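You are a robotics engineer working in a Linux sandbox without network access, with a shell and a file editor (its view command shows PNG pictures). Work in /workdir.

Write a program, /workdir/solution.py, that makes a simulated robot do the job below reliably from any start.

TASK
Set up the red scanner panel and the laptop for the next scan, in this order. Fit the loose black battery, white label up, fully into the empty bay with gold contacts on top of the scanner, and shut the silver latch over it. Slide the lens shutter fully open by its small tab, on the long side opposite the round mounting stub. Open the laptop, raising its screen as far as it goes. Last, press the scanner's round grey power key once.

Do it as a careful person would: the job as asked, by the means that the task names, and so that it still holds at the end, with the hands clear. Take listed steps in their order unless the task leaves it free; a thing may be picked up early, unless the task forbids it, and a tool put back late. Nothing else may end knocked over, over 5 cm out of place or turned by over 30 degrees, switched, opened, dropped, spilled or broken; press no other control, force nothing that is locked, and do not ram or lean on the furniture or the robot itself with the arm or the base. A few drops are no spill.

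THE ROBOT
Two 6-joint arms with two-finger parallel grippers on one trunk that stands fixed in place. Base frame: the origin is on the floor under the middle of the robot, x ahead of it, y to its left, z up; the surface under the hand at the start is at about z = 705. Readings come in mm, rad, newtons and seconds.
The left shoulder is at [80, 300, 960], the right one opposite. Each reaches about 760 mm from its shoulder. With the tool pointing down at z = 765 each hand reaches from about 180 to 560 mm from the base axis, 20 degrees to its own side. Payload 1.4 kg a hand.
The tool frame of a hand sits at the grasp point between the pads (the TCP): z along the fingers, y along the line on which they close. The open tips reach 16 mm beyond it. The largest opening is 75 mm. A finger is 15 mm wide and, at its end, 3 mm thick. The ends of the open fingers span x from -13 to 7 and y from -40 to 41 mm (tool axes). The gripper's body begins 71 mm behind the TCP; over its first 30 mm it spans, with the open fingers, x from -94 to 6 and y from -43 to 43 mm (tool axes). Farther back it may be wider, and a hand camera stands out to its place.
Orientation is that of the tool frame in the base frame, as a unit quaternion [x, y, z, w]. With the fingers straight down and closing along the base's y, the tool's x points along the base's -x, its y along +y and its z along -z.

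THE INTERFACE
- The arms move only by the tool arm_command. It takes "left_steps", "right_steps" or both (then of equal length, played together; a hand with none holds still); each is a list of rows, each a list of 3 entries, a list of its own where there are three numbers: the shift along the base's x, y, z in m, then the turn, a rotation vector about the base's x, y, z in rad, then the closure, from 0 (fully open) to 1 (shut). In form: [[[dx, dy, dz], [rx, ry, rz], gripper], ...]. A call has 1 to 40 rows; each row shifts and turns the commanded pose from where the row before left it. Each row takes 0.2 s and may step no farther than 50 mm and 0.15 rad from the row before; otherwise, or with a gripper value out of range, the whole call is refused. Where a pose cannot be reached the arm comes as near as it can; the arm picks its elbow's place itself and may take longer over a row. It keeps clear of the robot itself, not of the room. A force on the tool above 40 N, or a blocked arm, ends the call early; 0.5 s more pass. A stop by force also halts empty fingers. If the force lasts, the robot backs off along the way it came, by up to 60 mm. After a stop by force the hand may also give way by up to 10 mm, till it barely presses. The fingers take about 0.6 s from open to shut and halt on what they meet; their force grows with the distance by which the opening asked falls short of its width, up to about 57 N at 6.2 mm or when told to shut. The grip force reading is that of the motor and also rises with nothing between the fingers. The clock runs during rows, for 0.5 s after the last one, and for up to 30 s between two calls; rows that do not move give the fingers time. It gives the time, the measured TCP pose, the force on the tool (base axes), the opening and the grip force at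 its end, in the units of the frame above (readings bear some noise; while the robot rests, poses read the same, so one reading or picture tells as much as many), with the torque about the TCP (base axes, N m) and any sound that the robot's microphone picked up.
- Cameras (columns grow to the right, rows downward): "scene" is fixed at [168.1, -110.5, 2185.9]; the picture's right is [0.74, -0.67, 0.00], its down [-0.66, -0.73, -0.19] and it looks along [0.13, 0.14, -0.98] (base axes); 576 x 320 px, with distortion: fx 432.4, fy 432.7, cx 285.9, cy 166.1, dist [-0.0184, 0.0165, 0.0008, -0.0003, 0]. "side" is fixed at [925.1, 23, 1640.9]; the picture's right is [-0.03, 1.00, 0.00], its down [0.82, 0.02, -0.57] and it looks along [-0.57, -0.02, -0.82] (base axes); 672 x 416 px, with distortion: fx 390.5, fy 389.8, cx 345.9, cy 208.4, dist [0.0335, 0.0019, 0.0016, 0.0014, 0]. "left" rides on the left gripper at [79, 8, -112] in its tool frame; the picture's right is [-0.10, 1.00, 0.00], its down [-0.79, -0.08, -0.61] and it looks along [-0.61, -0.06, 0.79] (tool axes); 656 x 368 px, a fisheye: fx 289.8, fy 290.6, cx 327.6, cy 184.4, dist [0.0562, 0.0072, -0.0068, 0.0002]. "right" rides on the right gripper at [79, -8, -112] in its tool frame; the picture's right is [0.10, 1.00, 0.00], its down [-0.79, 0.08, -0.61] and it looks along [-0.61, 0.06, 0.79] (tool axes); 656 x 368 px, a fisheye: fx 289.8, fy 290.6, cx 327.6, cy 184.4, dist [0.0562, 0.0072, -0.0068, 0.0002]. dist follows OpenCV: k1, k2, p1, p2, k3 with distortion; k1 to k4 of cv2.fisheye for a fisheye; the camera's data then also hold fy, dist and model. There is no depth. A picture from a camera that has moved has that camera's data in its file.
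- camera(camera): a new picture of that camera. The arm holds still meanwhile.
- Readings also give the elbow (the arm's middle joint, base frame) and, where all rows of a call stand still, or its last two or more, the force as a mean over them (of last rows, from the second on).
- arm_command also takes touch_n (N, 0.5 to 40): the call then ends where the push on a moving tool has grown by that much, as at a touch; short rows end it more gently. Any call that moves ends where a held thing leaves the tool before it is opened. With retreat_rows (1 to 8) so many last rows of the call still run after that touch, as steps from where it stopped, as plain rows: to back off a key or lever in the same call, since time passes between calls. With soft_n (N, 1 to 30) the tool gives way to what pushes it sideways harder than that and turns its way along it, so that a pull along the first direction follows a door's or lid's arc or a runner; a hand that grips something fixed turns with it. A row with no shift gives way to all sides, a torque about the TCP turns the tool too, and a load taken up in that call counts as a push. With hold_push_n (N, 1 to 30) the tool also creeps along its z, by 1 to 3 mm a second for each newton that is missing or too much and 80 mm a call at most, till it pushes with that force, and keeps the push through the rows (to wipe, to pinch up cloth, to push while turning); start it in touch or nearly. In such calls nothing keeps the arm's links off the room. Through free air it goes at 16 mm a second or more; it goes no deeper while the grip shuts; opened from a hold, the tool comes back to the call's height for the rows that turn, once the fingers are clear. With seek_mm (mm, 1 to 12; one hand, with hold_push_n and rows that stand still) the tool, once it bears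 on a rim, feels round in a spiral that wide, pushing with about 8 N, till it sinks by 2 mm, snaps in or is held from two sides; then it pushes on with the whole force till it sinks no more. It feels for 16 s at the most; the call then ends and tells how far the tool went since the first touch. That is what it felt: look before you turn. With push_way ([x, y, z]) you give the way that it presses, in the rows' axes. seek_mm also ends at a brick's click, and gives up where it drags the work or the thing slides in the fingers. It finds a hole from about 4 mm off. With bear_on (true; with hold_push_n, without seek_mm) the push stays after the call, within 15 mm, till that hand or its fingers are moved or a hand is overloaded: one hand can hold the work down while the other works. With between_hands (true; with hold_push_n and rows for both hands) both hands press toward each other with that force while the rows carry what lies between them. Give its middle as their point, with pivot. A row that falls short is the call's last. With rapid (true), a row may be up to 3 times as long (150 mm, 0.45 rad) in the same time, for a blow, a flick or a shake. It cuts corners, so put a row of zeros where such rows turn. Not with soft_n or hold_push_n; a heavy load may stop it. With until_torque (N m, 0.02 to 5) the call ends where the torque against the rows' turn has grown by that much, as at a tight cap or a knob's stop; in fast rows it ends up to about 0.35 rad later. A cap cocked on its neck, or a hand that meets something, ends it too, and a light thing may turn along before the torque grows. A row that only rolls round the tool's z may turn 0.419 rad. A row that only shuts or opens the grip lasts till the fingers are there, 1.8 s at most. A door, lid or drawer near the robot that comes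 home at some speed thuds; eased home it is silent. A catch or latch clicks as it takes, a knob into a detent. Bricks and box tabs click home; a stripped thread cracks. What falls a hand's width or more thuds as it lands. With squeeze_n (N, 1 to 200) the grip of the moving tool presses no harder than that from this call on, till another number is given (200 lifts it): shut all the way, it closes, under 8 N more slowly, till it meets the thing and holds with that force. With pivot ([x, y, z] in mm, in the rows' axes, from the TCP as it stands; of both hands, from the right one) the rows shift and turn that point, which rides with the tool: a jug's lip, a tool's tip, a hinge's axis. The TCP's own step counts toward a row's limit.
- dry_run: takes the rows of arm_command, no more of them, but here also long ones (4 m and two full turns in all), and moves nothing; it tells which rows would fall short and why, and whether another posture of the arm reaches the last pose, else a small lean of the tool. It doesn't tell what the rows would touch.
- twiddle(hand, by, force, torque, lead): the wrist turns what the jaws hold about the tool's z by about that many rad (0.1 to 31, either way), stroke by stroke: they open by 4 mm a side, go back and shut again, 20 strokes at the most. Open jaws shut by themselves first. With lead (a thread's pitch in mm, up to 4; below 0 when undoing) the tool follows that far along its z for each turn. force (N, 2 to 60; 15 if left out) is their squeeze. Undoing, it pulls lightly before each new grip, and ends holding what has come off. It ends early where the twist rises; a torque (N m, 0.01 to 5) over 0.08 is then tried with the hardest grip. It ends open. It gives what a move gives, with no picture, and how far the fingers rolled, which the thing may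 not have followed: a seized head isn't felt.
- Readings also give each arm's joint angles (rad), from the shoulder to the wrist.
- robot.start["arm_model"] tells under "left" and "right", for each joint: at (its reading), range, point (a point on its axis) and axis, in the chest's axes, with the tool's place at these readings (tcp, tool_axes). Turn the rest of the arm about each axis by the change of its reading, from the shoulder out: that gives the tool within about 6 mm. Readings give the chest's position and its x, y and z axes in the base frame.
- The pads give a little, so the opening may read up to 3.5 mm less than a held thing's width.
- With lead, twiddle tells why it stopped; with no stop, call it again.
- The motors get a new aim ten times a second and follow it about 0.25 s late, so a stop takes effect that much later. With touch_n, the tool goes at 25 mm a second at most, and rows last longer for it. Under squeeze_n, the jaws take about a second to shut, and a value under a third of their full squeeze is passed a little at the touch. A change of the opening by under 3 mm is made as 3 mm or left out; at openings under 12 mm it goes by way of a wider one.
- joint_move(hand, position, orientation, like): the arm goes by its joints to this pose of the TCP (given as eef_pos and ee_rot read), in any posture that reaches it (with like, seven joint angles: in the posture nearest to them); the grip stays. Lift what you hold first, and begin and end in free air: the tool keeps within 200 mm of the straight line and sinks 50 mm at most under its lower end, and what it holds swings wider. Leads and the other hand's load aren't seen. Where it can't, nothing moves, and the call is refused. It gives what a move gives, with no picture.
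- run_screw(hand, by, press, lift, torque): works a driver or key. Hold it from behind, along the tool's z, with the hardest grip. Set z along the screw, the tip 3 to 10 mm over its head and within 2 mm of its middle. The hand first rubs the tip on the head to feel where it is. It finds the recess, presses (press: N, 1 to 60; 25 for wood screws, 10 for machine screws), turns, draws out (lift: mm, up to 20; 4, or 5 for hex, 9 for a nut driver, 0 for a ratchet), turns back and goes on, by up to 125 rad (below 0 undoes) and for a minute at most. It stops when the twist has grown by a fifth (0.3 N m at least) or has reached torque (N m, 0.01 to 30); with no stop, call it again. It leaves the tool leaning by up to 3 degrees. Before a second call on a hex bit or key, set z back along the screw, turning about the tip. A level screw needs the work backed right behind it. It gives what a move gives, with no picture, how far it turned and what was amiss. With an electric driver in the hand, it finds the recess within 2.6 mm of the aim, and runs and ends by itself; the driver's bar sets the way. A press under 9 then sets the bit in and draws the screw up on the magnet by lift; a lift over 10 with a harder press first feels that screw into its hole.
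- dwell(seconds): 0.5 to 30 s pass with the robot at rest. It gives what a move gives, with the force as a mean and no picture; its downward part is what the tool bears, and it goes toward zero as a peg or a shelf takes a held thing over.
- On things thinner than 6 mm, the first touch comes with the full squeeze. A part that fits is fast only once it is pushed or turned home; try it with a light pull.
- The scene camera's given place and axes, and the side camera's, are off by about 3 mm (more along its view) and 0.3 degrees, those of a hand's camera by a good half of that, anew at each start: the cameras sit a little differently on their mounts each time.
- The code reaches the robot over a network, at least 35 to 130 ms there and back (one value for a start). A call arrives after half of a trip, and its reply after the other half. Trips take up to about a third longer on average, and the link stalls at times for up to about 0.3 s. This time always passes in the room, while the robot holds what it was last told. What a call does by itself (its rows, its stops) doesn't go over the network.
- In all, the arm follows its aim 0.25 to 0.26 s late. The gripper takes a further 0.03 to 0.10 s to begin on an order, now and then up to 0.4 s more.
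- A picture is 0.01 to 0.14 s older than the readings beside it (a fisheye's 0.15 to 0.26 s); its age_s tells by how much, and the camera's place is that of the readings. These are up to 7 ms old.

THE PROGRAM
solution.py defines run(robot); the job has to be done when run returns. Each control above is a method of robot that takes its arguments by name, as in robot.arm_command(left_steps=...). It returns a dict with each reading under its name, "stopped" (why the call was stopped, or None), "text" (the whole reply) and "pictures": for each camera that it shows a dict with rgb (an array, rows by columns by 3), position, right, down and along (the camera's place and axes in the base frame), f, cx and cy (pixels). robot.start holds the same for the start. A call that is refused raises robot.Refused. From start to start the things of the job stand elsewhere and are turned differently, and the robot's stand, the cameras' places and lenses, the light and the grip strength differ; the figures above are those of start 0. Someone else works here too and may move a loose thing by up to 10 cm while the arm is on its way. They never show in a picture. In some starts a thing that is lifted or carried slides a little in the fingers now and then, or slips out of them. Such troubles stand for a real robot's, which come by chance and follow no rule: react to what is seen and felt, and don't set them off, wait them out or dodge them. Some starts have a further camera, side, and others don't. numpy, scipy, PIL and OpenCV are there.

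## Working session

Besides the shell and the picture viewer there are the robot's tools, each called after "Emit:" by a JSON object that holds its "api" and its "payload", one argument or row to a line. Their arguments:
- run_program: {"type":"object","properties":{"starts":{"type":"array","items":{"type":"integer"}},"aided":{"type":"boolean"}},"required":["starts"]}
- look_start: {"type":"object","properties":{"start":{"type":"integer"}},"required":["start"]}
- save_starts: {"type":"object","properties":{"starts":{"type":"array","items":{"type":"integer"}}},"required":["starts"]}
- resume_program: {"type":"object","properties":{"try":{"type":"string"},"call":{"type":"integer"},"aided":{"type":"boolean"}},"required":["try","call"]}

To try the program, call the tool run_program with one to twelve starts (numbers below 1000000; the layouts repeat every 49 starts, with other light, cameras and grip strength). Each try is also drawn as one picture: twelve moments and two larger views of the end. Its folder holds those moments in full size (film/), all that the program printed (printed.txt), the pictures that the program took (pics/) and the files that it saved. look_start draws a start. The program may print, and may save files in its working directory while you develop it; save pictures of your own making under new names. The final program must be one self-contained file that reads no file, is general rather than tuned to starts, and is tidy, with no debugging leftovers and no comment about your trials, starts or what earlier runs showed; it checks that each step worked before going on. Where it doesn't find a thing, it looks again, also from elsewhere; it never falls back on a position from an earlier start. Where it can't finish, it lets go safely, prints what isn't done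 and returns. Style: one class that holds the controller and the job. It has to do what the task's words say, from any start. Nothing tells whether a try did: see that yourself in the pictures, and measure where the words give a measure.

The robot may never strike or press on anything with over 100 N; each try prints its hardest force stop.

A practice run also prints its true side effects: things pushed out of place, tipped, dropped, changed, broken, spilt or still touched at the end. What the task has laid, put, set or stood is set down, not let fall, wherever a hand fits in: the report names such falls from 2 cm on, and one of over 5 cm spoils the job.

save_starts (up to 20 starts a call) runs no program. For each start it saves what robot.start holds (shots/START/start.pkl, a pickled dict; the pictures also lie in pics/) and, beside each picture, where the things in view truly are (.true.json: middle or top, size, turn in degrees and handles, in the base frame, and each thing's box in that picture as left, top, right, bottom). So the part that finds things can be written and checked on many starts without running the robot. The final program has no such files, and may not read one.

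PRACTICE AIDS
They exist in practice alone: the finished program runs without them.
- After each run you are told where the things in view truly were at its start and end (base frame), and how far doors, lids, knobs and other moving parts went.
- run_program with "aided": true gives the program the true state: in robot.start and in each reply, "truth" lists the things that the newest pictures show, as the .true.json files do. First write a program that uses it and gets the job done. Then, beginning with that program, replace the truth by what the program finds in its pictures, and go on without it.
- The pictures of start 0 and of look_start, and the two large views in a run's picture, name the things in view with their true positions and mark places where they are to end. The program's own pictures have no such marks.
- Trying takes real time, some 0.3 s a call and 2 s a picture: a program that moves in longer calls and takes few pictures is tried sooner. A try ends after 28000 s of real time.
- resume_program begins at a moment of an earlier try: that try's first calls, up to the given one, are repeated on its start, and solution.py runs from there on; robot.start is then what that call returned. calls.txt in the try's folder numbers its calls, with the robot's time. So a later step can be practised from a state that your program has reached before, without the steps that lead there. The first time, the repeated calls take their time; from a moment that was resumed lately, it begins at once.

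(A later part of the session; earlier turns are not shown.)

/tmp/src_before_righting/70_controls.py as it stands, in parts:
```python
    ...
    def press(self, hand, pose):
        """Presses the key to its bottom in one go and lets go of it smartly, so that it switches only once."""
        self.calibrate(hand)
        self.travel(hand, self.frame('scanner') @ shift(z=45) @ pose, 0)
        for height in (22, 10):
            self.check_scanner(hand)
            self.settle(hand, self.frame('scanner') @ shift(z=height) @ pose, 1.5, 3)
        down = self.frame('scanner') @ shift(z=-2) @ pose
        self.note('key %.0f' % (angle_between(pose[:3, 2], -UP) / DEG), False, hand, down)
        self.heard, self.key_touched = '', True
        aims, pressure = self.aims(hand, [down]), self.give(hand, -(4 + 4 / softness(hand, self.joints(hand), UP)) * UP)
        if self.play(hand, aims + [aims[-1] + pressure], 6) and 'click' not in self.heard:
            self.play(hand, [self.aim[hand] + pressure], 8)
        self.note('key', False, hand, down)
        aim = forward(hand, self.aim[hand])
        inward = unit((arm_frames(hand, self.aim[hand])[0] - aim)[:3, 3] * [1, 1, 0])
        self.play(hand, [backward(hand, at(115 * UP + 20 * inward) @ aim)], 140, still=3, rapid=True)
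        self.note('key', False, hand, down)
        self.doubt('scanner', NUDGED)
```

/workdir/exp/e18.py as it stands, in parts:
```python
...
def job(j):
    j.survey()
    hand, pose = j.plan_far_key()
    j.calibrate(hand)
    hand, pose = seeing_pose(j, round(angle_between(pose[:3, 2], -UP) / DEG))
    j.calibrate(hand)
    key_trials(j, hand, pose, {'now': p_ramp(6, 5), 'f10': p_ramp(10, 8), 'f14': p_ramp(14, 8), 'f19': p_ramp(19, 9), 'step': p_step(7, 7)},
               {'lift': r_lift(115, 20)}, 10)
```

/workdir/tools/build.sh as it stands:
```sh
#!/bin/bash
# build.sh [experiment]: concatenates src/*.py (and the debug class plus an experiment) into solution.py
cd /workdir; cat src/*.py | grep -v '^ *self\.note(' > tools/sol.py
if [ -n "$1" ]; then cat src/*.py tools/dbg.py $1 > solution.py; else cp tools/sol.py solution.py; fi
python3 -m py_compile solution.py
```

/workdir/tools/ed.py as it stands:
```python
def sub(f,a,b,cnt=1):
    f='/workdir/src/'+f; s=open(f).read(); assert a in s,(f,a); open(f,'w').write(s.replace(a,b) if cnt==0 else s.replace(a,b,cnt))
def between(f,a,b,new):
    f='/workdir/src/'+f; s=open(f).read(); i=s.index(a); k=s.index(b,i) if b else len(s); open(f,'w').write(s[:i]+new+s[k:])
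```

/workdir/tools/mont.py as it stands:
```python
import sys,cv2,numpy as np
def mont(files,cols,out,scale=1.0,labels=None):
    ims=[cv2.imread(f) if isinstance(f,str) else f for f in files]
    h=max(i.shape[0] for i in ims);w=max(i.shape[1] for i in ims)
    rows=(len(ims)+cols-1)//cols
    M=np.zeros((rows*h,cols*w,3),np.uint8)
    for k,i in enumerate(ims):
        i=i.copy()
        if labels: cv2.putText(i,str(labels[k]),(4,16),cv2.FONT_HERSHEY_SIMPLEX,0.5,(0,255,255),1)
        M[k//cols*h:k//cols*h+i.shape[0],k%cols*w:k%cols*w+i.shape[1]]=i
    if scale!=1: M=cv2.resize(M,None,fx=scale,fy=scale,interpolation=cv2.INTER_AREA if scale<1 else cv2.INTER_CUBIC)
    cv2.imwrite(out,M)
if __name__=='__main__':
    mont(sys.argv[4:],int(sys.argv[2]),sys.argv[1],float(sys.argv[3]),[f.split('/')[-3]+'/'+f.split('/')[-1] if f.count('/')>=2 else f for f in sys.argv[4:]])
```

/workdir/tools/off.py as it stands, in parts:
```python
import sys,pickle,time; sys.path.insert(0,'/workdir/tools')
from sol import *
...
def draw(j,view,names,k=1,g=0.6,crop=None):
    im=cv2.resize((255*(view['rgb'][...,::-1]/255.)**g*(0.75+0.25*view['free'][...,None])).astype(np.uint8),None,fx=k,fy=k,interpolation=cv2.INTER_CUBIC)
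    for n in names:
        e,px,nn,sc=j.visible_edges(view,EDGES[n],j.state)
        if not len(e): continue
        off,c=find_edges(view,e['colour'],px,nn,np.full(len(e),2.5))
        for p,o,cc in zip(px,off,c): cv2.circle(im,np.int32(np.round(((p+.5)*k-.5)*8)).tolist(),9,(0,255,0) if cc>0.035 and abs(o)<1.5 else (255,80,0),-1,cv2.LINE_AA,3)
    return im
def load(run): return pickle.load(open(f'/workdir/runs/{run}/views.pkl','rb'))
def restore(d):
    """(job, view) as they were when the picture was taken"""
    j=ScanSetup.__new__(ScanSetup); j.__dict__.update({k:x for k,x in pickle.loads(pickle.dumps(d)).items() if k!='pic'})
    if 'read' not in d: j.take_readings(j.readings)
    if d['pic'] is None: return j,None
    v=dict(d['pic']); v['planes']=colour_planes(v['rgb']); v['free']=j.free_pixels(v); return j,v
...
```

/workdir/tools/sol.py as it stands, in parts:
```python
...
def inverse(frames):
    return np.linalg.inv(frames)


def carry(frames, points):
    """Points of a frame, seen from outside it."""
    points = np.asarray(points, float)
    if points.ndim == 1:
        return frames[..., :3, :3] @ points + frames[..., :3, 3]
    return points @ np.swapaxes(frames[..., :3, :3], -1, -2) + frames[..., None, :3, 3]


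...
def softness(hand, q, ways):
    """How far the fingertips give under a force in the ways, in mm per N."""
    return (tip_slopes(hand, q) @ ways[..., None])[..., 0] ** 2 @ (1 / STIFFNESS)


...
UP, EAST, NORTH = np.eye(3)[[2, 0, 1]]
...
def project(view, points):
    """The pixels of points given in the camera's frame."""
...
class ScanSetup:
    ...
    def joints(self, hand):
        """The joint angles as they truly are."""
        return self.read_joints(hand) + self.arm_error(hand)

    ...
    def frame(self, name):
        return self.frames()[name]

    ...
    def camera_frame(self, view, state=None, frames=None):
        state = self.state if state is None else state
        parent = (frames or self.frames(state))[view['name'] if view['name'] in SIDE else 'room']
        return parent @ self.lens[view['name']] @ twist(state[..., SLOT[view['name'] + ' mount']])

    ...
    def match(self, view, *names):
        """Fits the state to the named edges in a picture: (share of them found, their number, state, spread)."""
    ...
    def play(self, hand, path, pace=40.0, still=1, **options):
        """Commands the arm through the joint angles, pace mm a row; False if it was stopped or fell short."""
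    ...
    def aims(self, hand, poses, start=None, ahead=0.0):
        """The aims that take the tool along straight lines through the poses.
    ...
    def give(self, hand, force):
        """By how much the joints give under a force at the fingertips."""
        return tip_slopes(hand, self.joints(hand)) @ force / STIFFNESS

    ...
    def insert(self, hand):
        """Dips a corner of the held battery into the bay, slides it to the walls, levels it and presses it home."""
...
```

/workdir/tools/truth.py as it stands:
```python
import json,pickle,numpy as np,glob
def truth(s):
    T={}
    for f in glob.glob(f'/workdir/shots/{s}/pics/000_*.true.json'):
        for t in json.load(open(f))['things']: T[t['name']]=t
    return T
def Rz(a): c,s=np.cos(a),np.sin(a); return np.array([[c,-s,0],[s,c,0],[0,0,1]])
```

Emit:
{"api": "run_program", "payload": {
  "starts": [24,27,34,39,0,11],
  "aided": true
}}

```text
start 24: the program ran to its end; ended at 67 s after 60 calls; force stops 1, the hardest at 40 N; side effects: none; picture: runs/046_start24/film.png
truly, at the start (base frame, mm): red scanner panel middle [481.0, 19.0, 755.0], turned 121.0 degrees; battery latch middle [442.0, -19.0, 811.0], turned to 90.0 degrees (shut 0.0, open 90.0); lens shutter middle [427.0, 133.0, 742.0], slid to 0.0 (shut 0.0, open 34.0); laptop lid middle [563.0, 549.0, 815.0], turned to 30.0 degrees (shut 0.0, open 110.0); scanner power key middle [605.0, 49.0, 775.0], slid to -0.0 (shut 0.0, open 2.0); battery pack middle [212.0, 283.0, 720.0], turned -45.0 degrees; laptop space key middle [497.0, 561.0, 738.0], slid to -0.0 (shut 0.0, open 2.0); laptop middle [527.0, 553.0, 725.0], turned -42.0 degrees; laptop enter key middle [624.0, 496.0, 738.0], slid to -0.0 (shut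 0.0, open 2.0); scanner scan key middle [571.0, 28.0, 775.0], slid to -0.0 (shut 0.0, open 2.0); laptop escape key middle [475.0, 710.0, 738.0], slid to -0.0 (shut 0.0, open 2.0)
truly, at the end (base frame, mm): red scanner panel middle [481.0, 19.0, 755.0], turned 121.0 degrees; battery latch middle [442.0, -19.0, 811.0], turned to 90.0 degrees (shut 0.0, open 90.0); lens shutter middle [427.0, 133.0, 742.0], slid to 0.0 (shut 0.0, open 34.0); laptop lid middle [563.0, 549.0, 815.0], turned to 30.0 degrees (shut 0.0, open 110.0); scanner power key middle [605.0, 49.0, 775.0], slid to -0.0 (shut 0.0, open 2.0); scanner scan key middle [571.0, 28.0, 775.0], slid to -0.0 (shut 0.0, open 2.0)
truly, parts that move: battery latch turns from 0 (shut) to 90 (open) degrees: 90 at the start, 90 to 90 on the way, 90 at the end; lens shutter slides from 0 (shut) to 34 (open) mm: 0 at the start, 0 to 0 on the way, 0 at the end; laptop lid turns from 0 (shut) to 110 (open) degrees: 30 at the start, 30 to 30 on the way, 30 at the end; scanner power key slides from 0 (shut) to 2 (open) mm: -0 at the start, -0 to 1.5 on the way, -0 at the end; laptop space key slides from 0 (shut) to 2 (open) mm: -0 at the start, -0 to -0 on the way, -0 at the end; laptop enter key slides from 0 (shut) to 2 (open) mm: -0 at the start, -0 to -0 on the way, -0 at the end; scanner scan key slides from 0 (shut) to 2 (open) mm: -0 at the start, -0 to -0 on the way, -0 at the end; laptop escape key slides from 0 (shut) to 2 (open) mm: -0 at the start, -0 to -0 on the way, -0 at the end

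start 27: the program ran to its end; ended at 71 s after 69 calls; force stops 0; side effects: none; picture: runs/046_start27/film.png
truly, at the start (base frame, mm): red scanner panel middle [668.0, -145.0, 755.0], turned 12.0 degrees; battery latch middle [646.0, -96.0, 811.0], turned to 90.0 degrees (shut 0.0, open 90.0); lens shutter middle [794.0, -133.0, 742.0], slid to 0.0 (shut 0.0, open 34.0); laptop lid middle [510.0, 287.0, 815.0], turned to 30.0 degrees (shut 0.0, open 110.0); scanner power key middle [654.0, -272.0, 775.0], slid to -0.0 (shut 0.0, open 2.0); laptop space key middle [454.0, 248.0, 738.0], slid to -0.0 (shut 0.0, open 2.0); laptop middle [482.0, 264.0, 725.0], turned 3.0 degrees; battery pack middle [450.0, -150.0, 720.0], turned 0.0 degrees; laptop enter key middle [590.0, 292.0, 738.0], slid to -0.0 (shut 0.0, open 2.0); scanner scan key middle [646.0, -233.0, 775.0], slid to -0.0 (shut 0.0, open 2.0); keyboard middle [507.0, 588.0, 798.0], turned 0.0 degrees; keyboard enter key middle [581.0, 575.0, 807.0], slid to -0.0 (shut 0.0, open 2.0); laptop cord middle [219.0, 166.0, 540.0]
truly, at the end (base frame, mm): red scanner panel middle [668.0, -145.0, 755.0], turned 12.0 degrees; battery latch middle [646.0, -96.0, 811.0], turned to 90.0 degrees (shut 0.0, open 90.0); lens shutter middle [794.0, -133.0, 742.0], slid to 0.0 (shut 0.0, open 34.0); laptop lid middle [510.0, 287.0, 815.0], turned to 30.0 degrees (shut 0.0, open 110.0); scanner power key middle [654.0, -272.0, 775.0], slid to -0.0 (shut 0.0, open 2.0); scanner scan key middle [646.0, -233.0, 775.0], slid to -0.0 (shut 0.0, open 2.0); battery pack middle [450.0, -150.0, 720.0], turned 0.0 degrees; keyboard middle [507.0, 588.0, 798.0], turned 0.0 degrees; monitor middle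 [561.0, 769.0, 1022.0], turned -10.0 degrees; keyboard enter key middle [581.0, 575.0, 807.0], slid to -0.0 (shut 0.0, open 2.0)
truly, parts that move: battery latch turns from 0 (shut) to 90 (open) degrees: 90 at the start, 90 to 90 on the way, 90 at the end; lens shutter slides from 0 (shut) to 34 (open) mm: 0 at the start, 0 to 0 on the way, 0 at the end; laptop lid turns from 0 (shut) to 110 (open) degrees: 30 at the start, 30 to 30 on the way, 30 at the end; scanner power key slides from 0 (shut) to 2 (open) mm: -0 at the start, -0 to 1.5 on the way, -0 at the end; laptop space key slides from 0 (shut) to 2 (open) mm: -0 at the start, -0 to -0 on the way, -0 at the end; laptop enter key slides from 0 (shut) to 2 (open) mm: -0 at the start, -0 to -0 on the way, -0 at the end; scanner scan key slides from 0 (shut) to 2 (open) mm: -0 at the start, -0 to -0 on the way, -0 at the end; keyboard enter key slides from 0 (shut) to 2 (open) mm: -0 at the start, -0 to -0 on the way, -0 at the end

start 34: the program ran to its end; ended at 76 s after 65 calls; force stops 0; side effects: none; picture: runs/046_start34/film.png
truly, at the start (base frame, mm): red scanner panel middle [608.0, -133.0, 755.0], turned -135.0 degrees; battery latch middle [654.0, -162.0, 811.0], turned to 90.0 degrees (shut 0.0, open 90.0); lens shutter middle [510.0, -213.0, 742.0], slid to 0.0 (shut 0.0, open 34.0); laptop lid middle [410.0, 287.0, 815.0], turned to 30.0 degrees (shut 0.0, open 110.0); scanner power key middle [550.0, -19.0, 775.0], slid to -0.0 (shut 0.0, open 2.0); laptop space key middle [354.0, 248.0, 738.0], slid to -0.0 (shut 0.0, open 2.0); laptop middle [382.0, 264.0, 725.0], turned 3.0 degrees; laptop enter key middle [490.0, 292.0, 738.0], slid to -0.0 (shut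 0.0, open 2.0); laptop escape key middle [234.0, 338.0, 738.0], slid to -0.0 (shut 0.0, open 2.0); battery pack middle [350.0, -150.0, 720.0], turned 0.0 degrees; laptop power key middle [584.0, 384.0, 738.0], slid to -0.0 (shut 0.0, open 2.0); keyboard enter key middle [481.0, 575.0, 807.0], slid to -0.0 (shut 0.0, open 2.0); keyboard middle [407.0, 588.0, 798.0], turned 0.0 degrees; scanner scan key middle [578.0, -47.0, 775.0], slid to -0.0 (shut 0.0, open 2.0); computer mouse middle [651.0, 563.0, 802.0], turned 8.0 degrees; monitor middle [461.0, 769.0, 1022.0], turned -10.0 degrees
truly, at the end (base frame, mm): red scanner panel middle [608.0, -133.0, 755.0], turned -135.0 degrees; battery latch middle [654.0, -162.0, 811.0], turned to 90.0 degrees (shut 0.0, open 90.0); lens shutter middle [510.0, -213.0, 742.0], slid to 0.0 (shut 0.0, open 34.0); laptop lid middle [410.0, 287.0, 815.0], turned to 30.0 degrees (shut 0.0, open 110.0); scanner power key middle [550.0, -19.0, 775.0], slid to -0.0 (shut 0.0, open 2.0); scanner scan key middle [578.0, -47.0, 775.0], slid to -0.0 (shut 0.0, open 2.0); battery pack middle [350.0, -150.0, 720.0], turned 0.0 degrees; laptop enter key middle [490.0, 292.0, 738.0], slid to -0.0 (shut 0.0, open 2.0); laptop middle [382.0, 264.0, 725.0], turned 3.0 degrees; laptop space key middle [354.0, 248.0, 738.0], slid to -0.0 (shut 0.0, open 2.0)
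truly, parts that move: battery latch turns from 0 (shut) to 90 (open) degrees: 90 at the start, 90 to 90 on the way, 90 at the end; lens shutter slides from 0 (shut) to 34 (open) mm: 0 at the start, 0 to 0 on the way, 0 at the end; laptop lid turns from 0 (shut) to 110 (open) degrees: 30 at the start, 30 to 30 on the way, 30 at the end; scanner power key slides from 0 (shut) to 2 (open) mm: -0 at the start, -0 to 1.5 on the way, -0 at the end; laptop space key slides from 0 (shut) to 2 (open) mm: -0 at the start, -0 to -0 on the way, -0 at the end; laptop enter key slides from 0 (shut) to 2 (open) mm: -0 at the start, -0 to -0 on the way, -0 at the end; laptop escape key slides from 0 (shut) to 2 (open) mm: -0 at the start, -0 to -0 on the way, -0 at the end; laptop power key slides from 0 (shut) to 2 (open) mm: -0 at the start, -0 to -0 on the way, -0 at the end

start 39: the program ran to its end; ended at 71 s after 60 calls; force stops 0; side effects: none; picture: runs/046_start39/film.png
truly, at the start (base frame, mm): red scanner panel middle [462.0, 59.0, 755.0], turned 103.0 degrees; battery latch middle [413.0, 36.0, 811.0], turned to 90.0 degrees (shut 0.0, open 90.0); lens shutter middle [447.0, 184.0, 742.0], slid to 0.0 (shut 0.0, open 34.0); laptop lid middle [563.0, 549.0, 815.0], turned to 30.0 degrees (shut 0.0, open 110.0); scanner power key middle [590.0, 47.0, 775.0], slid to -0.0 (shut 0.0, open 2.0); battery pack middle [212.0, 283.0, 720.0], turned -45.0 degrees; laptop space key middle [497.0, 561.0, 738.0], slid to -0.0 (shut 0.0, open 2.0); laptop middle [527.0, 553.0, 725.0], turned -42.0 degrees; scanner scan key middle [551.0, 38.0, 775.0], slid to -0.0 (shut 0.0, open 2.0); laptop enter key middle [624.0, 496.0, 738.0], slid to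 -0.0 (shut 0.0, open 2.0); laptop escape key middle [475.0, 710.0, 738.0], slid to -0.0 (shut 0.0, open 2.0)
truly, at the end (base frame, mm): red scanner panel middle [462.0, 59.0, 755.0], turned 103.0 degrees; battery latch middle [413.0, 36.0, 811.0], turned to 90.0 degrees (shut 0.0, open 90.0); lens shutter middle [447.0, 184.0, 742.0], slid to -0.0 (shut 0.0, open 34.0); laptop lid middle [563.0, 549.0, 815.0], turned to 30.0 degrees (shut 0.0, open 110.0); scanner power key middle [590.0, 47.0, 775.0], slid to -0.0 (shut 0.0, open 2.0); scanner scan key middle [551.0, 38.0, 775.0], slid to -0.0 (shut 0.0, open 2.0); battery pack middle [212.0, 283.0, 720.0], turned -45.0 degrees
truly, parts that move: battery latch turns from 0 (shut) to 90 (open) degrees: 90 at the start, 90 to 90 on the way, 90 at the end; lens shutter slides from 0 (shut) to 34 (open) mm: 0 at the start, 0 to 0 on the way, -0 at the end; laptop lid turns from 0 (shut) to 110 (open) degrees: 30 at the start, 30 to 30 on the way, 30 at the end; scanner power key slides from 0 (shut) to 2 (open) mm: -0 at the start, -0 to 1.5 on the way, -0 at the end; laptop space key slides from 0 (shut) to 2 (open) mm: -0 at the start, -0 to -0 on the way, -0 at the end; scanner scan key slides from 0 (shut) to 2 (open) mm: -0 at the start, -0 to -0 on the way, -0 at the end; laptop enter key slides from 0 (shut) to 2 (open) mm: -0 at the start, -0 to -0 on the way, -0 at the end; laptop escape key slides from 0 (shut) to 2 (open) mm: -0 at the start, -0 to -0 on the way, -0 at the end

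start 0: the program ran to its end; ended at 67 s after 58 calls; force stops 1, the hardest at 40 N; side effects: none; picture: runs/046_start0/film.png
truly, at the start (base frame, mm): red scanner panel middle [337.0, -48.0, 755.0], turned -78.0 degrees; battery latch middle [386.0, -25.0, 811.0], turned to 90.0 degrees (shut 0.0, open 90.0); lens shutter middle [350.0, -174.0, 742.0], slid to 0.0 (shut 0.0, open 34.0); laptop lid middle [737.0, 140.0, 815.0], turned to 30.0 degrees (shut 0.0, open 110.0); scanner power key middle [209.0, -35.0, 775.0], slid to -0.0 (shut 0.0, open 2.0); battery pack middle [300.0, 200.0, 720.0], turned -90.0 degrees; scanner scan key middle [248.0, -27.0, 775.0], slid to -0.0 (shut 0.0, open 2.0); laptop space key middle [698.0, 196.0, 738.0], slid to -0.0 (shut 0.0, open 2.0); laptop middle [714.0, 168.0, 725.0], turned -87.0 degrees; laptop escape key middle [788.0, 316.0, 738.0], slid to -0.0 (shut 0.0, open 2.0); laptop cord middle [616.0, 431.0, 540.0]; laptop enter key middle [742.0, 60.0, 738.0], slid to -0.0 (shut 0.0, open 2.0)
truly, at the end (base frame, mm): red scanner panel middle [337.0, -48.0, 755.0], turned -78.0 degrees; battery latch middle [386.0, -25.0, 811.0], turned to 90.0 degrees (shut 0.0, open 90.0); lens shutter middle [350.0, -174.0, 742.0], slid to 0.0 (shut 0.0, open 34.0); laptop lid middle [737.0, 140.0, 815.0], turned to 30.0 degrees (shut 0.0, open 110.0); scanner power key middle [209.0, -35.0, 775.0], slid to -0.0 (shut 0.0, open 2.0); scanner scan key middle [248.0, -27.0, 775.0], slid to -0.0 (shut 0.0, open 2.0); battery pack middle [300.0, 200.0, 720.0], turned -90.0 degrees
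truly, parts that move: battery latch turns from 0 (shut) to 90 (open) degrees: 90 at the start, 90 to 90 on the way, 90 at the end; lens shutter slides from 0 (shut) to 34 (open) mm: 0 at the start, 0 to 0 on the way, 0 at the end; laptop lid turns from 0 (shut) to 110 (open) degrees: 30 at the start, 30 to 30 on the way, 30 at the end; scanner power key slides from 0 (shut) to 2 (open) mm: -0 at the start, -0 to 1.5 on the way, -0 at the end; scanner scan key slides from 0 (shut) to 2 (open) mm: -0 at the start, -0 to -0 on the way, -0 at the end; laptop space key slides from 0 (shut) to 2 (open) mm: -0 at the start, -0 to -0 on the way, -0 at the end; laptop escape key slides from 0 (shut) to 2 (open) mm: -0 at the start, -0 to -0 on the way, -0 at the end; laptop enter key slides from 0 (shut) to 2 (open) mm: -0 at the start, -0 to -0 on the way, -0 at the end

start 11: the program ran to its end; ended at 61 s after 54 calls; force stops 2, the hardest at 40 N; side effects: none; picture: runs/046_start11/film.png
truly, at the start (base frame, mm): red scanner panel middle [299.0, -149.0, 755.0], turned -26.0 degrees; battery latch middle [312.0, -97.0, 811.0], turned to 90.0 degrees (shut 0.0, open 90.0); lens shutter middle [407.0, -216.0, 742.0], slid to 0.0 (shut 0.0, open 34.0); laptop lid middle [687.0, 90.0, 815.0], turned to 30.0 degrees (shut 0.0, open 110.0); scanner power key middle [211.0, -242.0, 775.0], slid to -0.0 (shut 0.0, open 2.0); scanner scan key middle [228.0, -206.0, 775.0], slid to -0.0 (shut 0.0, open 2.0); battery pack middle [250.0, 150.0, 720.0], turned -90.0 degrees; laptop space key middle [648.0, 146.0, 738.0], slid to -0.0 (shut 0.0, open 2.0); laptop escape key middle [738.0, 266.0, 738.0], slid to -0.0 (shut 0.0, open 2.0); laptop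 middle [664.0, 118.0, 725.0], turned -87.0 degrees; laptop cord middle [566.0, 381.0, 540.0]; laptop enter key middle [692.0, 10.0, 738.0], slid to -0.0 (shut 0.0, open 2.0)
truly, at the end (base frame, mm): red scanner panel middle [299.0, -149.0, 755.0], turned -26.0 degrees; battery latch middle [312.0, -97.0, 811.0], turned to 90.0 degrees (shut 0.0, open 90.0); lens shutter middle [407.0, -216.0, 742.0], slid to 0.0 (shut 0.0, open 34.0); laptop lid middle [687.0, 90.0, 815.0], turned to 30.0 degrees (shut 0.0, open 110.0); scanner power key middle [211.0, -242.0, 775.0], slid to -0.0 (shut 0.0, open 2.0); scanner scan key middle [228.0, -206.0, 775.0], slid to -0.0 (shut 0.0, open 2.0); battery pack middle [250.0, 150.0, 720.0], turned -90.0 degrees
truly, parts that move: battery latch turns from 0 (shut) to 90 (open) degrees: 90 at the start, 90 to 90 on the way, 90 at the end; lens shutter slides from 0 (shut) to 34 (open) mm: 0 at the start, 0 to 0 on the way, 0 at the end; laptop lid turns from 0 (shut) to 110 (open) degrees: 30 at the start, 30 to 30 on the way, 30 at the end; scanner power key slides from 0 (shut) to 2 (open) mm: -0 at the start, -0 to 1.5 on the way, -0 at the end; scanner scan key slides from 0 (shut) to 2 (open) mm: -0 at the start, -0 to -0 on the way, -0 at the end; laptop space key slides from 0 (shut) to 2 (open) mm: -0 at the start, -0 to -0 on the way, -0 at the end; laptop escape key slides from 0 (shut) to 2 (open) mm: -0 at the start, -0 to -0 on the way, -0 at the end; laptop enter key slides from 0 (shut) to 2 (open) mm: -0 at the start, -0 to -0 on the way, -0 at the end
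```

```bash
cd /workdir; for r in $(ls runs | tail -6); do tools/pr $r 150 | grep -v "^T \|HEARD\|see \|detect" | tail -12; done
```

```text
/workdir/runs/046_start0
left shown 0.9583333333333334
levers [   0. -350. -184.   41.  -11.   -1.]
SUM no display
/workdir/runs/046_start11
right shown 1.0
levers [   0. -136. -166.   23.  -35.    0.]
SUM no display
/workdir/runs/046_start24
left shown 0.8472222222222222
levers [   0. -574. -328.  -77.  -40.   11.]
SUM no display
/workdir/runs/046_start27
right shown 0.013888888888888888
levers [   0. -568. -329.  -79.  -43.   11.]
SUM no display
/workdir/runs/046_start34
left shown 1.0
levers [   0. -564. -324.  -74.   57.  -10.]
SUM no display
/workdir/runs/046_start39
left shown 0.9444444444444444
levers [   0. -572. -334.  -86.  -41.   12.]
SUM no display
```

```bash
cd /workdir; sed -i 's/^    j.survey()$/    j.survey(); j.attempt(j.fit_battery); j.attempt(j.shut_latch)/' exp/e18.py; sed -i "s/{'lift': r_lift(115, 20)}, 10)/{'lift': r_lift(115, 20)}, 14)/" exp/e18.py; tools/build.sh exp/e18.py; for r in 046_start24 046_start0 046_start11; do tools/pr $r 150 | grep "^T "; done
```

```text
T now lift z 3.2 [2.1, -0.7, 6.2] False True True True click
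T f10 lift z 2.9 [0.0, -0.7, 8.6] False True True True click
T f14 lift z 2.6 [-1.9, 0.8, 8.0] False True True True click
T f19 lift z 2.6 [0.2, 0.7, 11.4] False True True True click
T step lift z 6.3 [-0.1, 0.4, 1.4] False True False True click
T now lift z 0.9 [0.1, -3.1, 7.5] False True True True click
T f10 lift z 0.1 [1.8, -0.6, 12.0] False True True True click
T f14 lift z -0.0 [1.4, -2.9, 9.0] False True True True click
T f19 lift z 0.1 [-2.6, 2.1, 9.6] False True True True click
T step lift z 1.5 [0.8, -1.5, 1.1] False True False True click
T now lift z 2.7 [-1.3, 1.0, 12.9] False True True True click
T f10 lift z 3.0 [0.6, 0.1, 13.9] False True True True click
T f14 lift z 4.7 [0.0, 0.3, 0.7] False True False True click
T f19 lift z 4.7 [0.6, -0.7, 0.6] False True False True click
T step lift z 3.6 [-2.7, -0.9, 19.1] False True True True click
```

Emit:
{"api": "run_program", "payload": {
  "starts": [24,39,34,73,0],
  "aided": true
}}

```text
start 24: the program ran to its end; ended at 743 s after 681 calls; force stops 2, the hardest at 40 N; side effects: none; picture: runs/047_start24/film.png
truly, at the start (base frame, mm): red scanner panel middle [481.0, 19.0, 755.0], turned 121.0 degrees; battery latch middle [442.0, -19.0, 811.0], turned to 90.0 degrees (shut 0.0, open 90.0); lens shutter middle [427.0, 133.0, 742.0], slid to 0.0 (shut 0.0, open 34.0); laptop lid middle [563.0, 549.0, 815.0], turned to 30.0 degrees (shut 0.0, open 110.0); scanner power key middle [605.0, 49.0, 775.0], slid to -0.0 (shut 0.0, open 2.0); battery pack middle [212.0, 283.0, 720.0], turned -45.0 degrees; laptop space key middle [497.0, 561.0, 738.0], slid to -0.0 (shut 0.0, open 2.0); laptop middle [527.0, 553.0, 725.0], turned -42.0 degrees; laptop enter key middle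 [624.0, 496.0, 738.0], slid to -0.0 (shut 0.0, open 2.0); scanner scan key middle [571.0, 28.0, 775.0], slid to -0.0 (shut 0.0, open 2.0); laptop escape key middle [475.0, 710.0, 738.0], slid to -0.0 (shut 0.0, open 2.0)
truly, at the end (base frame, mm): red scanner panel middle [481.0, 19.0, 755.0], turned 121.0 degrees; battery latch middle [431.0, -64.0, 811.0], turned to 0.0 degrees (shut 0.0, open 90.0); lens shutter middle [427.0, 133.0, 742.0], slid to 0.0 (shut 0.0, open 34.0); laptop lid middle [563.0, 549.0, 815.0], turned to 30.0 degrees (shut 0.0, open 110.0); scanner power key middle [605.0, 48.0, 775.0], slid to -0.0 (shut 0.0, open 2.0); scanner scan key middle [571.0, 28.0, 775.0], slid to -0.0 (shut 0.0, open 2.0); battery pack middle [414.0, -74.0, 789.0], turned 121.0 degrees
truly, parts that move: battery latch turns from 0 (shut) to 90 (open) degrees: 90 at the start, -0 to 90 on the way, 0 at the end; lens shutter slides from 0 (shut) to 34 (open) mm: 0 at the start, 0 to 0 on the way, 0 at the end; laptop lid turns from 0 (shut) to 110 (open) degrees: 30 at the start, 30 to 30 on the way, 30 at the end; scanner power key slides from 0 (shut) to 2 (open) mm: -0 at the start, -0 to 1.5 on the way, -0 at the end; laptop space key slides from 0 (shut) to 2 (open) mm: -0 at the start, -0 to -0 on the way, -0 at the end; laptop enter key slides from 0 (shut) to 2 (open) mm: -0 at the start, -0 to -0 on the way, -0 at the end; scanner scan key slides from 0 (shut) to 2 (open) mm: -0 at the start, -0 to -0 on the way, -0 at the end; laptop escape key slides from 0 (shut) to 2 (open) mm: -0 at the start, -0 to -0 on the way, -0 at the end

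start 39: the program ran to its end; ended at 842 s after 742 calls; force stops 6, the hardest at 40 N; side effects: none; picture: runs/047_start39/film.png
truly, at the start (base frame, mm): red scanner panel middle [462.0, 59.0, 755.0], turned 103.0 degrees; battery latch middle [413.0, 36.0, 811.0], turned to 90.0 degrees (shut 0.0, open 90.0); lens shutter middle [447.0, 184.0, 742.0], slid to 0.0 (shut 0.0, open 34.0); laptop lid middle [563.0, 549.0, 815.0], turned to 30.0 degrees (shut 0.0, open 110.0); scanner power key middle [590.0, 47.0, 775.0], slid to -0.0 (shut 0.0, open 2.0); battery pack middle [212.0, 283.0, 720.0], turned -45.0 degrees; laptop space key middle [497.0, 561.0, 738.0], slid to -0.0 (shut 0.0, open 2.0); laptop middle [527.0, 553.0, 725.0], turned -42.0 degrees; scanner scan key middle [551.0, 38.0, 775.0], slid to -0.0 (shut 0.0, open 2.0); laptop enter key middle [624.0, 496.0, 738.0], slid to -0.0 (shut 0.0, open 2.0); laptop escape key middle [475.0, 710.0, 738.0], slid to -0.0 (shut 0.0, open 2.0)
truly, at the end (base frame, mm): red scanner panel middle [462.0, 59.0, 755.0], turned 103.0 degrees; battery latch middle [389.0, -3.0, 811.0], turned to 0.0 degrees (shut 0.0, open 90.0); lens shutter middle [447.0, 184.0, 742.0], slid to 0.0 (shut 0.0, open 34.0); laptop lid middle [563.0, 549.0, 815.0], turned to 30.0 degrees (shut 0.0, open 110.0); scanner power key middle [590.0, 47.0, 775.0], slid to -0.0 (shut 0.0, open 2.0); scanner scan key middle [551.0, 38.0, 775.0], slid to -0.0 (shut 0.0, open 2.0); battery pack middle [369.0, -8.0, 789.0], turned 103.0 degrees
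truly, parts that move: battery latch turns from 0 (shut) to 90 (open) degrees: 90 at the start, 0 to 90 on the way, 0 at the end; lens shutter slides from 0 (shut) to 34 (open) mm: 0 at the start, 0 to 0 on the way, 0 at the end; laptop lid turns from 0 (shut) to 110 (open) degrees: 30 at the start, 30 to 30 on the way, 30 at the end; scanner power key slides from 0 (shut) to 2 (open) mm: -0 at the start, -0 to 1.5 on the way, -0 at the end; laptop space key slides from 0 (shut) to 2 (open) mm: -0 at the start, -0 to -0 on the way, -0 at the end; scanner scan key slides from 0 (shut) to 2 (open) mm: -0 at the start, -0 to -0 on the way, -0 at the end; laptop enter key slides from 0 (shut) to 2 (open) mm: -0 at the start, -0 to -0 on the way, -0 at the end; laptop escape key slides from 0 (shut) to 2 (open) mm: -0 at the start, -0 to -0 on the way, -0 at the end

start 34: the program ran to its end; ended at 805 s after 767 calls; force stops 1, the hardest at 40 N; side effects: scanner was pushed out of place; picture: runs/047_start34/film.png
truly, at the start (base frame, mm): red scanner panel middle [608.0, -133.0, 755.0], turned -135.0 degrees; battery latch middle [654.0, -162.0, 811.0], turned to 90.0 degrees (shut 0.0, open 90.0); lens shutter middle [510.0, -213.0, 742.0], slid to 0.0 (shut 0.0, open 34.0); laptop lid middle [410.0, 287.0, 815.0], turned to 30.0 degrees (shut 0.0, open 110.0); scanner power key middle [550.0, -19.0, 775.0], slid to -0.0 (shut 0.0, open 2.0); laptop space key middle [354.0, 248.0, 738.0], slid to -0.0 (shut 0.0, open 2.0); laptop middle [382.0, 264.0, 725.0], turned 3.0 degrees; laptop enter key middle [490.0, 292.0, 738.0], slid to -0.0 (shut 0.0, open 2.0); laptop escape key middle [234.0, 338.0, 738.0], slid to -0.0 (shut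 0.0, open 2.0); battery pack middle [350.0, -150.0, 720.0], turned 0.0 degrees; laptop power key middle [584.0, 384.0, 738.0], slid to -0.0 (shut 0.0, open 2.0); keyboard enter key middle [481.0, 575.0, 807.0], slid to -0.0 (shut 0.0, open 2.0); keyboard middle [407.0, 588.0, 798.0], turned 0.0 degrees; scanner scan key middle [578.0, -47.0, 775.0], slid to -0.0 (shut 0.0, open 2.0); computer mouse middle [651.0, 563.0, 802.0], turned 8.0 degrees; monitor middle [461.0, 769.0, 1022.0], turned -10.0 degrees
truly, at the end (base frame, mm): red scanner panel middle [486.0, -162.0, 755.0], turned -170.0 degrees; battery latch middle [544.0, -238.0, 811.0], turned to 0.0 degrees (shut 0.0, open 90.0); lens shutter middle [360.0, -169.0, 742.0], slid to 0.0 (shut 0.0, open 34.0); laptop lid middle [410.0, 287.0, 815.0], turned to 30.0 degrees (shut 0.0, open 110.0); scanner power key middle [504.0, -35.0, 775.0], slid to -0.0 (shut 0.0, open 2.0); scanner scan key middle [511.0, -74.0, 775.0], slid to -0.0 (shut 0.0, open 2.0); battery pack middle [547.0, -258.0, 789.0], turned -170.0 degrees; laptop middle [382.0, 264.0, 725.0], turned 3.0 degrees; laptop space key middle [354.0, 248.0, 738.0], slid to -0.0 (shut 0.0, open 2.0); laptop enter key middle [490.0, 292.0, 738.0], slid to -0.0 (shut 0.0, open 2.0); keyboard middle [407.0, 588.0, 798.0], turned 0.0 degrees; monitor middle [461.0, 769.0, 1022.0], turned -10.0 degrees; laptop escape key middle [234.0, 338.0, 738.0], slid to -0.0 (shut 0.0, open 2.0); keyboard enter key middle [481.0, 575.0, 807.0], slid to -0.0 (shut 0.0, open 2.0); laptop power key middle [584.0, 384.0, 738.0], slid to -0.0 (shut 0.0, open 2.0); video cord middle [292.0, 816.0, 790.0]
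truly, parts that move: battery latch turns from 0 (shut) to 90 (open) degrees: 90 at the start, -0 to 90 on the way, 0 at the end; lens shutter slides from 0 (shut) to 34 (open) mm: 0 at the start, 0 to 0.3 on the way, 0 at the end; laptop lid turns from 0 (shut) to 110 (open) degrees: 30 at the start, 30 to 30 on the way, 30 at the end; scanner power key slides from 0 (shut) to 2 (open) mm: -0 at the start, -0 to 1.5 on the way, -0 at the end; laptop space key slides from 0 (shut) to 2 (open) mm: -0 at the start, -0 to -0 on the way, -0 at the end; laptop enter key slides from 0 (shut) to 2 (open) mm: -0 at the start, -0 to -0 on the way, -0 at the end; laptop escape key slides from 0 (shut) to 2 (open) mm: -0 at the start, -0 to -0 on the way, -0 at the end; laptop power key slides from 0 (shut) to 2 (open) mm: -0 at the start, -0 to -0 on the way, -0 at the end

start 73: the program ran to its end; ended at 759 s after 711 calls; force stops 4, the hardest at 40 N; side effects: none; picture: runs/047_start73/film.png
truly, at the start (base frame, mm): red scanner panel middle [481.0, 19.0, 755.0], turned 121.0 degrees; battery latch middle [442.0, -19.0, 811.0], turned to 90.0 degrees (shut 0.0, open 90.0); lens shutter middle [427.0, 133.0, 742.0], slid to 0.0 (shut 0.0, open 34.0); laptop lid middle [563.0, 549.0, 815.0], turned to 30.0 degrees (shut 0.0, open 110.0); scanner power key middle [605.0, 49.0, 775.0], slid to -0.0 (shut 0.0, open 2.0); battery pack middle [212.0, 283.0, 720.0], turned -45.0 degrees; laptop space key middle [497.0, 561.0, 738.0], slid to -0.0 (shut 0.0, open 2.0); laptop middle [527.0, 553.0, 725.0], turned -42.0 degrees; laptop enter key middle [624.0, 496.0, 738.0], slid to -0.0 (shut 0.0, open 2.0); scanner scan key middle [571.0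, 28.0, 775.0], slid to -0.0 (shut 0.0, open 2.0); laptop escape key middle [475.0, 710.0, 738.0], slid to -0.0 (shut 0.0, open 2.0)
truly, at the end (base frame, mm): red scanner panel middle [481.0, 18.0, 755.0], turned 121.0 degrees; battery latch middle [432.0, -64.0, 811.0], turned to 0.0 degrees (shut 0.0, open 90.0); lens shutter middle [426.0, 132.0, 742.0], slid to 0.0 (shut 0.0, open 34.0); laptop lid middle [563.0, 549.0, 815.0], turned to 30.0 degrees (shut 0.0, open 110.0); scanner power key middle [605.0, 48.0, 775.0], slid to -0.0 (shut 0.0, open 2.0); scanner scan key middle [571.0, 28.0, 775.0], slid to -0.0 (shut 0.0, open 2.0); battery pack middle [414.0, -74.0, 789.0], turned 121.0 degrees
truly, parts that move: battery latch turns from 0 (shut) to 90 (open) degrees: 90 at the start, 0 to 90 on the way, 0 at the end; lens shutter slides from 0 (shut) to 34 (open) mm: 0 at the start, 0 to 0 on the way, 0 at the end; laptop lid turns from 0 (shut) to 110 (open) degrees: 30 at the start, 30 to 30 on the way, 30 at the end; scanner power key slides from 0 (shut) to 2 (open) mm: -0 at the start, -0 to 1.5 on the way, -0 at the end; laptop space key slides from 0 (shut) to 2 (open) mm: -0 at the start, -0 to -0 on the way, -0 at the end; laptop enter key slides from 0 (shut) to 2 (open) mm: -0 at the start, -0 to -0 on the way, -0 at the end; scanner scan key slides from 0 (shut) to 2 (open) mm: -0 at the start, -0 to -0 on the way, -0 at the end; laptop escape key slides from 0 (shut) to 2 (open) mm: -0 at the start, -0 to -0 on the way, -0 at the end

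start 0: the program ran to its end; ended at 716 s after 675 calls; force stops 15, the hardest at 40 N; side effects: none; picture: runs/047_start0/film.png
truly, at the start (base frame, mm): red scanner panel middle [337.0, -48.0, 755.0], turned -78.0 degrees; battery latch middle [386.0, -25.0, 811.0], turned to 90.0 degrees (shut 0.0, open 90.0); lens shutter middle [350.0, -174.0, 742.0], slid to 0.0 (shut 0.0, open 34.0); laptop lid middle [737.0, 140.0, 815.0], turned to 30.0 degrees (shut 0.0, open 110.0); scanner power key middle [209.0, -35.0, 775.0], slid to -0.0 (shut 0.0, open 2.0); battery pack middle [300.0, 200.0, 720.0], turned -90.0 degrees; scanner scan key middle [248.0, -27.0, 775.0], slid to -0.0 (shut 0.0, open 2.0); laptop space key middle [698.0, 196.0, 738.0], slid to -0.0 (shut 0.0, open 2.0); laptop middle [714.0, 168.0, 725.0], turned -87.0 degrees; laptop escape key middle [788.0, 316.0, 738.0], slid to -0.0 (shut 0.0, open 2.0); laptop cord middle [616.0, 431.0, 540.0]; laptop enter key middle [742.0, 60.0, 738.0], slid to -0.0 (shut 0.0, open 2.0)
truly, at the end (base frame, mm): red scanner panel middle [336.0, -47.0, 755.0], turned -78.0 degrees; battery latch middle [409.0, 14.0, 811.0], turned to 0.0 degrees (shut 0.0, open 90.0); lens shutter middle [350.0, -173.0, 742.0], slid to 0.0 (shut 0.0, open 34.0); laptop lid middle [737.0, 140.0, 815.0], turned to 30.0 degrees (shut 0.0, open 110.0); scanner power key middle [208.0, -35.0, 775.0], slid to -0.0 (shut 0.0, open 2.0); scanner scan key middle [247.0, -26.0, 775.0], slid to -0.0 (shut 0.0, open 2.0); battery pack middle [429.0, 19.0, 789.0], turned -77.0 degrees
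truly, parts that move: battery latch turns from 0 (shut) to 90 (open) degrees: 90 at the start, -0 to 90 on the way, 0 at the end; lens shutter slides from 0 (shut) to 34 (open) mm: 0 at the start, 0 to 0 on the way, 0 at the end; laptop lid turns from 0 (shut) to 110 (open) degrees: 30 at the start, 30 to 30 on the way, 30 at the end; scanner power key slides from 0 (shut) to 2 (open) mm: -0 at the start, -0 to 1.5 on the way, -0 at the end; scanner scan key slides from 0 (shut) to 2 (open) mm: -0 at the start, -0 to -0 on the way, -0 at the end; laptop space key slides from 0 (shut) to 2 (open) mm: -0 at the start, -0 to -0 on the way, -0 at the end; laptop escape key slides from 0 (shut) to 2 (open) mm: -0 at the start, -0 to -0 on the way, -0 at the end; laptop enter key slides from 0 (shut) to 2 (open) mm: -0 at the start, -0 to -0 on the way, -0 at the end
```

```bash
cd /workdir; for r in $(ls runs | tail -5); do tools/pr $r 150 | grep  "SUM\|levers\|Error\|runs/\|shown" | tail -12; done
```

```text
/workdir/runs/047_start0
left shown 0.9583333333333334
levers [   0. -346. -184.   41.  -15.    0.]
SUM now         0 ..............
SUM f10         0 ..s............
SUM f14         0 ....s..s......s..
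SUM f19         0 .s...s..s....s..s..
SUM step        0 ...s.s.s...s.s...s..
SUM lift        1 .................X....................................................
/workdir/runs/047_start24
left shown 0.8472222222222222
levers [   0. -577. -332.  -81.  -44.   11.]
SUM now         3 ..X......X2.X.2.
SUM f10         6 XX2..X2..X.XX...
SUM f14         1 ...X..........
SUM f19         0 ..s............
SUM step        1 ..2.....X......s
SUM lift        1 ...............................X......................................
/workdir/runs/047_start34
right shown 0.4305555555555556
levers [   0. -501. -263.  -12.   68.    3.]
SUM now         1 .......X......
SUM f10         0 ..............
SUM f14         1 .X............
SUM f19         0 ..............
SUM step        1 ....Xs.........
SUM lift        0 ......................................................................
/workdir/runs/047_start39
left shown 0.9305555555555556
levers [   0. -568. -327.  -76.  -43.   10.]
SUM now         4 X....X..X.X...
SUM f10         3 ..X........XX.
SUM f14         0 ..............
SUM f19         2 X.......X...s..
SUM step        4 .s.Xs2..s..X2...sX.sX
SUM lift        0 ......................................................................
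/workdir/runs/047_start73
left shown 0.8194444444444444
levers [   0. -579. -332.  -81.  -43.   11.]
SUM now         3 .X2.X....X.....
SUM f10         5 ..X.XsX.X2.....X2
SUM f14         2 ...........XX2.
SUM f19         0 ...s........s...
SUM step        4 XX2Xs........2.X2.
SUM lift        2 .......................................X.............................X
```

```bash
cd /workdir; python3 - <<'EOF'
import sys; sys.path.insert(0,'/workdir/tools')
from ed import *
sub('src/70_controls.py',"""        aims, pressure = self.aims(hand, [down]), self.give(hand, -(4 + 4 / softness(hand, self.joints(hand), UP)) * UP)
        if self.play(hand, aims + [aims[-1] + pressure], 6) and 'click' not in self.heard:
            self.play(hand, [self.aim[hand] + pressure], 8)
""","""        aims, pressure = self.aims(hand, [down]), self.give(hand, -8 * UP)
        pace = np.clip(3.2 * softness(hand, self.joints(hand), UP), 6, 17)
        if self.play(hand, aims + [aims[-1] + pressure], pace) and 'click' not in self.heard:
            self.play(hand, [self.aim[hand] + pressure / 2], pace)
""")
sub('src/70_controls.py','''        """Presses the key to its bottom in one go and lets go of it smartly, so that it switches only once."""''',
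'''        """Presses the key to its bottom in one go and lets go of it smartly, so that it switches only once.

        The softer the arm is, the faster its aim has to move for the force to rise briskly.
        """''')
EOF
tools/build.sh; tools/pr 041_start232 140 | grep -v "^push" | head -90
```

```text
/workdir/runs/041_start232
  see 0 right ('scanner',) 0.99 79 True
  detect right label False
  detect right label False
  detect right block False
  detect right block True
pick right pitch -10 [ 0.  0. 29.] battery at [357.4 -71.9 705.   -0.1   0.  171.3]
  see 1 right ('scanner',) 0.88 28 True
  see 1 right ('block',) 0.73 32 True
  see 2 right ('scanner',) 1.00 13 False
  see 2 right ('block',) 0.61 27 True
  see 3 right ('scanner',) 0.93 13 False
set down at [ 259.    -0.9    0.8   -0.    -0.  -130.5]
  see 4 right ('scanner',) 0.91 49 True
pick right pitch -30 [  0. -10.  28.] battery at [357.  -68.8 703.3   1.3   0.1  30.9]
  see 5 right ('scanner',) 0.94 48 True
  see 5 right ('block',) 0.64 23 True
  see 6 right ('scanner',) 0.00 0 False
  see 6 right ('block',) 0.50 18 False
  detect right label False
  detect right label False
  detect right block False
  detect right block False
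  see 7 right ('scanner',) 0.85 55 True
  detect right label False
  detect right label False
  detect right block False
  detect right block False
  detect scene label False
  detect scene block True
  see 10 right ('scanner',) 0.94 68 True
  detect right label False
  detect right label False
  detect right block False
  detect right block False
  detect side label False
  detect side block False
  see 11 right ('scanner',) 0.98 108 True
  detect right label False
  detect right label False
  detect right block False
  detect right block False
  see 12 right ('scanner',) 1.00 8 False
  detect right label False
  detect right label False
  detect right block False
  detect right block False
  see 13 right ('scanner',) 0.00 0 False
  detect right label False
  detect right label False
  detect right block False
  detect right block False
  see 14 right ('scanner',) 1.00 54 True
  detect right label False
  detect right label False
  detect right block False
  detect right block False
  see 15 right ('scanner',) 0.89 32 True
  detect right label False
  detect right label False
  detect right block True
pick right pitch -30 [ 0. 10. 28.] battery at [357.1 -71.3 705.    0.   -0.   31.3]
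  see 16 right ('scanner',) 1.00 8 False
  see 16 right ('block',) 0.64 23 True
  see 17 right ('scanner',) 0.00 0 False
  see 17 right ('block',) 0.64 23 True
  see 18 right ('scanner',) 0.00 0 False
set down at [254.7 -14.8  42.9  11.3 121.7 121.7]
Mishap: the battery slipped out of the fingers
  see 20 scene ('scanner',) 0.87 111 True
  see 20 side ('scanner',) 0.94 116 True
  see 22 scene ('laptop',) 0.86 43 True
  see 22 side ('laptop',) 0.96 46 True
  see 23 right ('scanner',) 0.97 76 True
  detect right label False
  detect right label False
  detect right block False
  detect right block True
Mishap: the battery is out of reach
  see 25 scene ('scanner',) 0.88 112 True
  see 25 side ('scanner',) 0.93 115 True
  see 27 scene ('laptop',) 0.84 42 True
  see 27 side ('laptop',) 0.98 47 True
  see 28 right ('scanner',) 0.88 36 True
  detect right label False
  detect right label False
  detect right block False
  detect right block False
  detect scene label False
  detect scene block TrueTraceback (most recent call last):
  File "<stdin>", line 3, in <module>
  File "/workdir/tools/ed.py", line 2, in sub
    f='/workdir/src/'+f; s=open(f).read(); assert a in s,(f,a); open(f,'w').write(s.replace(a,b) if cnt==0 else s.replace(a,b,cnt))
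                           ~~~~^^^
FileNotFoundError: [Errno 2] No such file or directory: '/workdir/src/src/70_controls.py'
```

```bash
cd /workdir; tools/py <<'EOF'
from off import *
V=load('041_start232'); ims=[]
for k in (5,6,7,10,11,28):
    j,v=restore(V[k])
    c=project(v,carry(inverse(j.camera_frame(v)),carry(j.frame('battery'),[0,0,15])))
    im=draw(j,v,['block'],k=2)
    x,y=np.clip(np.int32(c*2)-[210,170],0,[1312-420,736-340]); ims.append(im[y:y+340,x:x+420])
    print(k,v['name'],j.face,j.holder,np.round(j.frame('battery')[:3,3]),j.match(v,'block')[:2])
cv2.imwrite('/workdir/v/a.png',np.vstack([np.hstack(ims[:3]),np.hstack(ims[3:])]))
EOF
```

```text
5 right block room [357. -69. 703.] (np.float64(0.6388888888888888), 23)
6 right block room [357. -70. 704.] (np.float64(0.5), 18)
7 right None room [357. -70. 704.] (np.float64(0.6388888888888888), 23)
10 right None room [352. -70. 705.] (np.float64(0.6388888888888888), 23)
11 right None room [352. -70. 705.] (np.float64(0.8947368421052632), 34)
28 right None room [394.  11. 705.] (np.float64(0.40625), 13)
```

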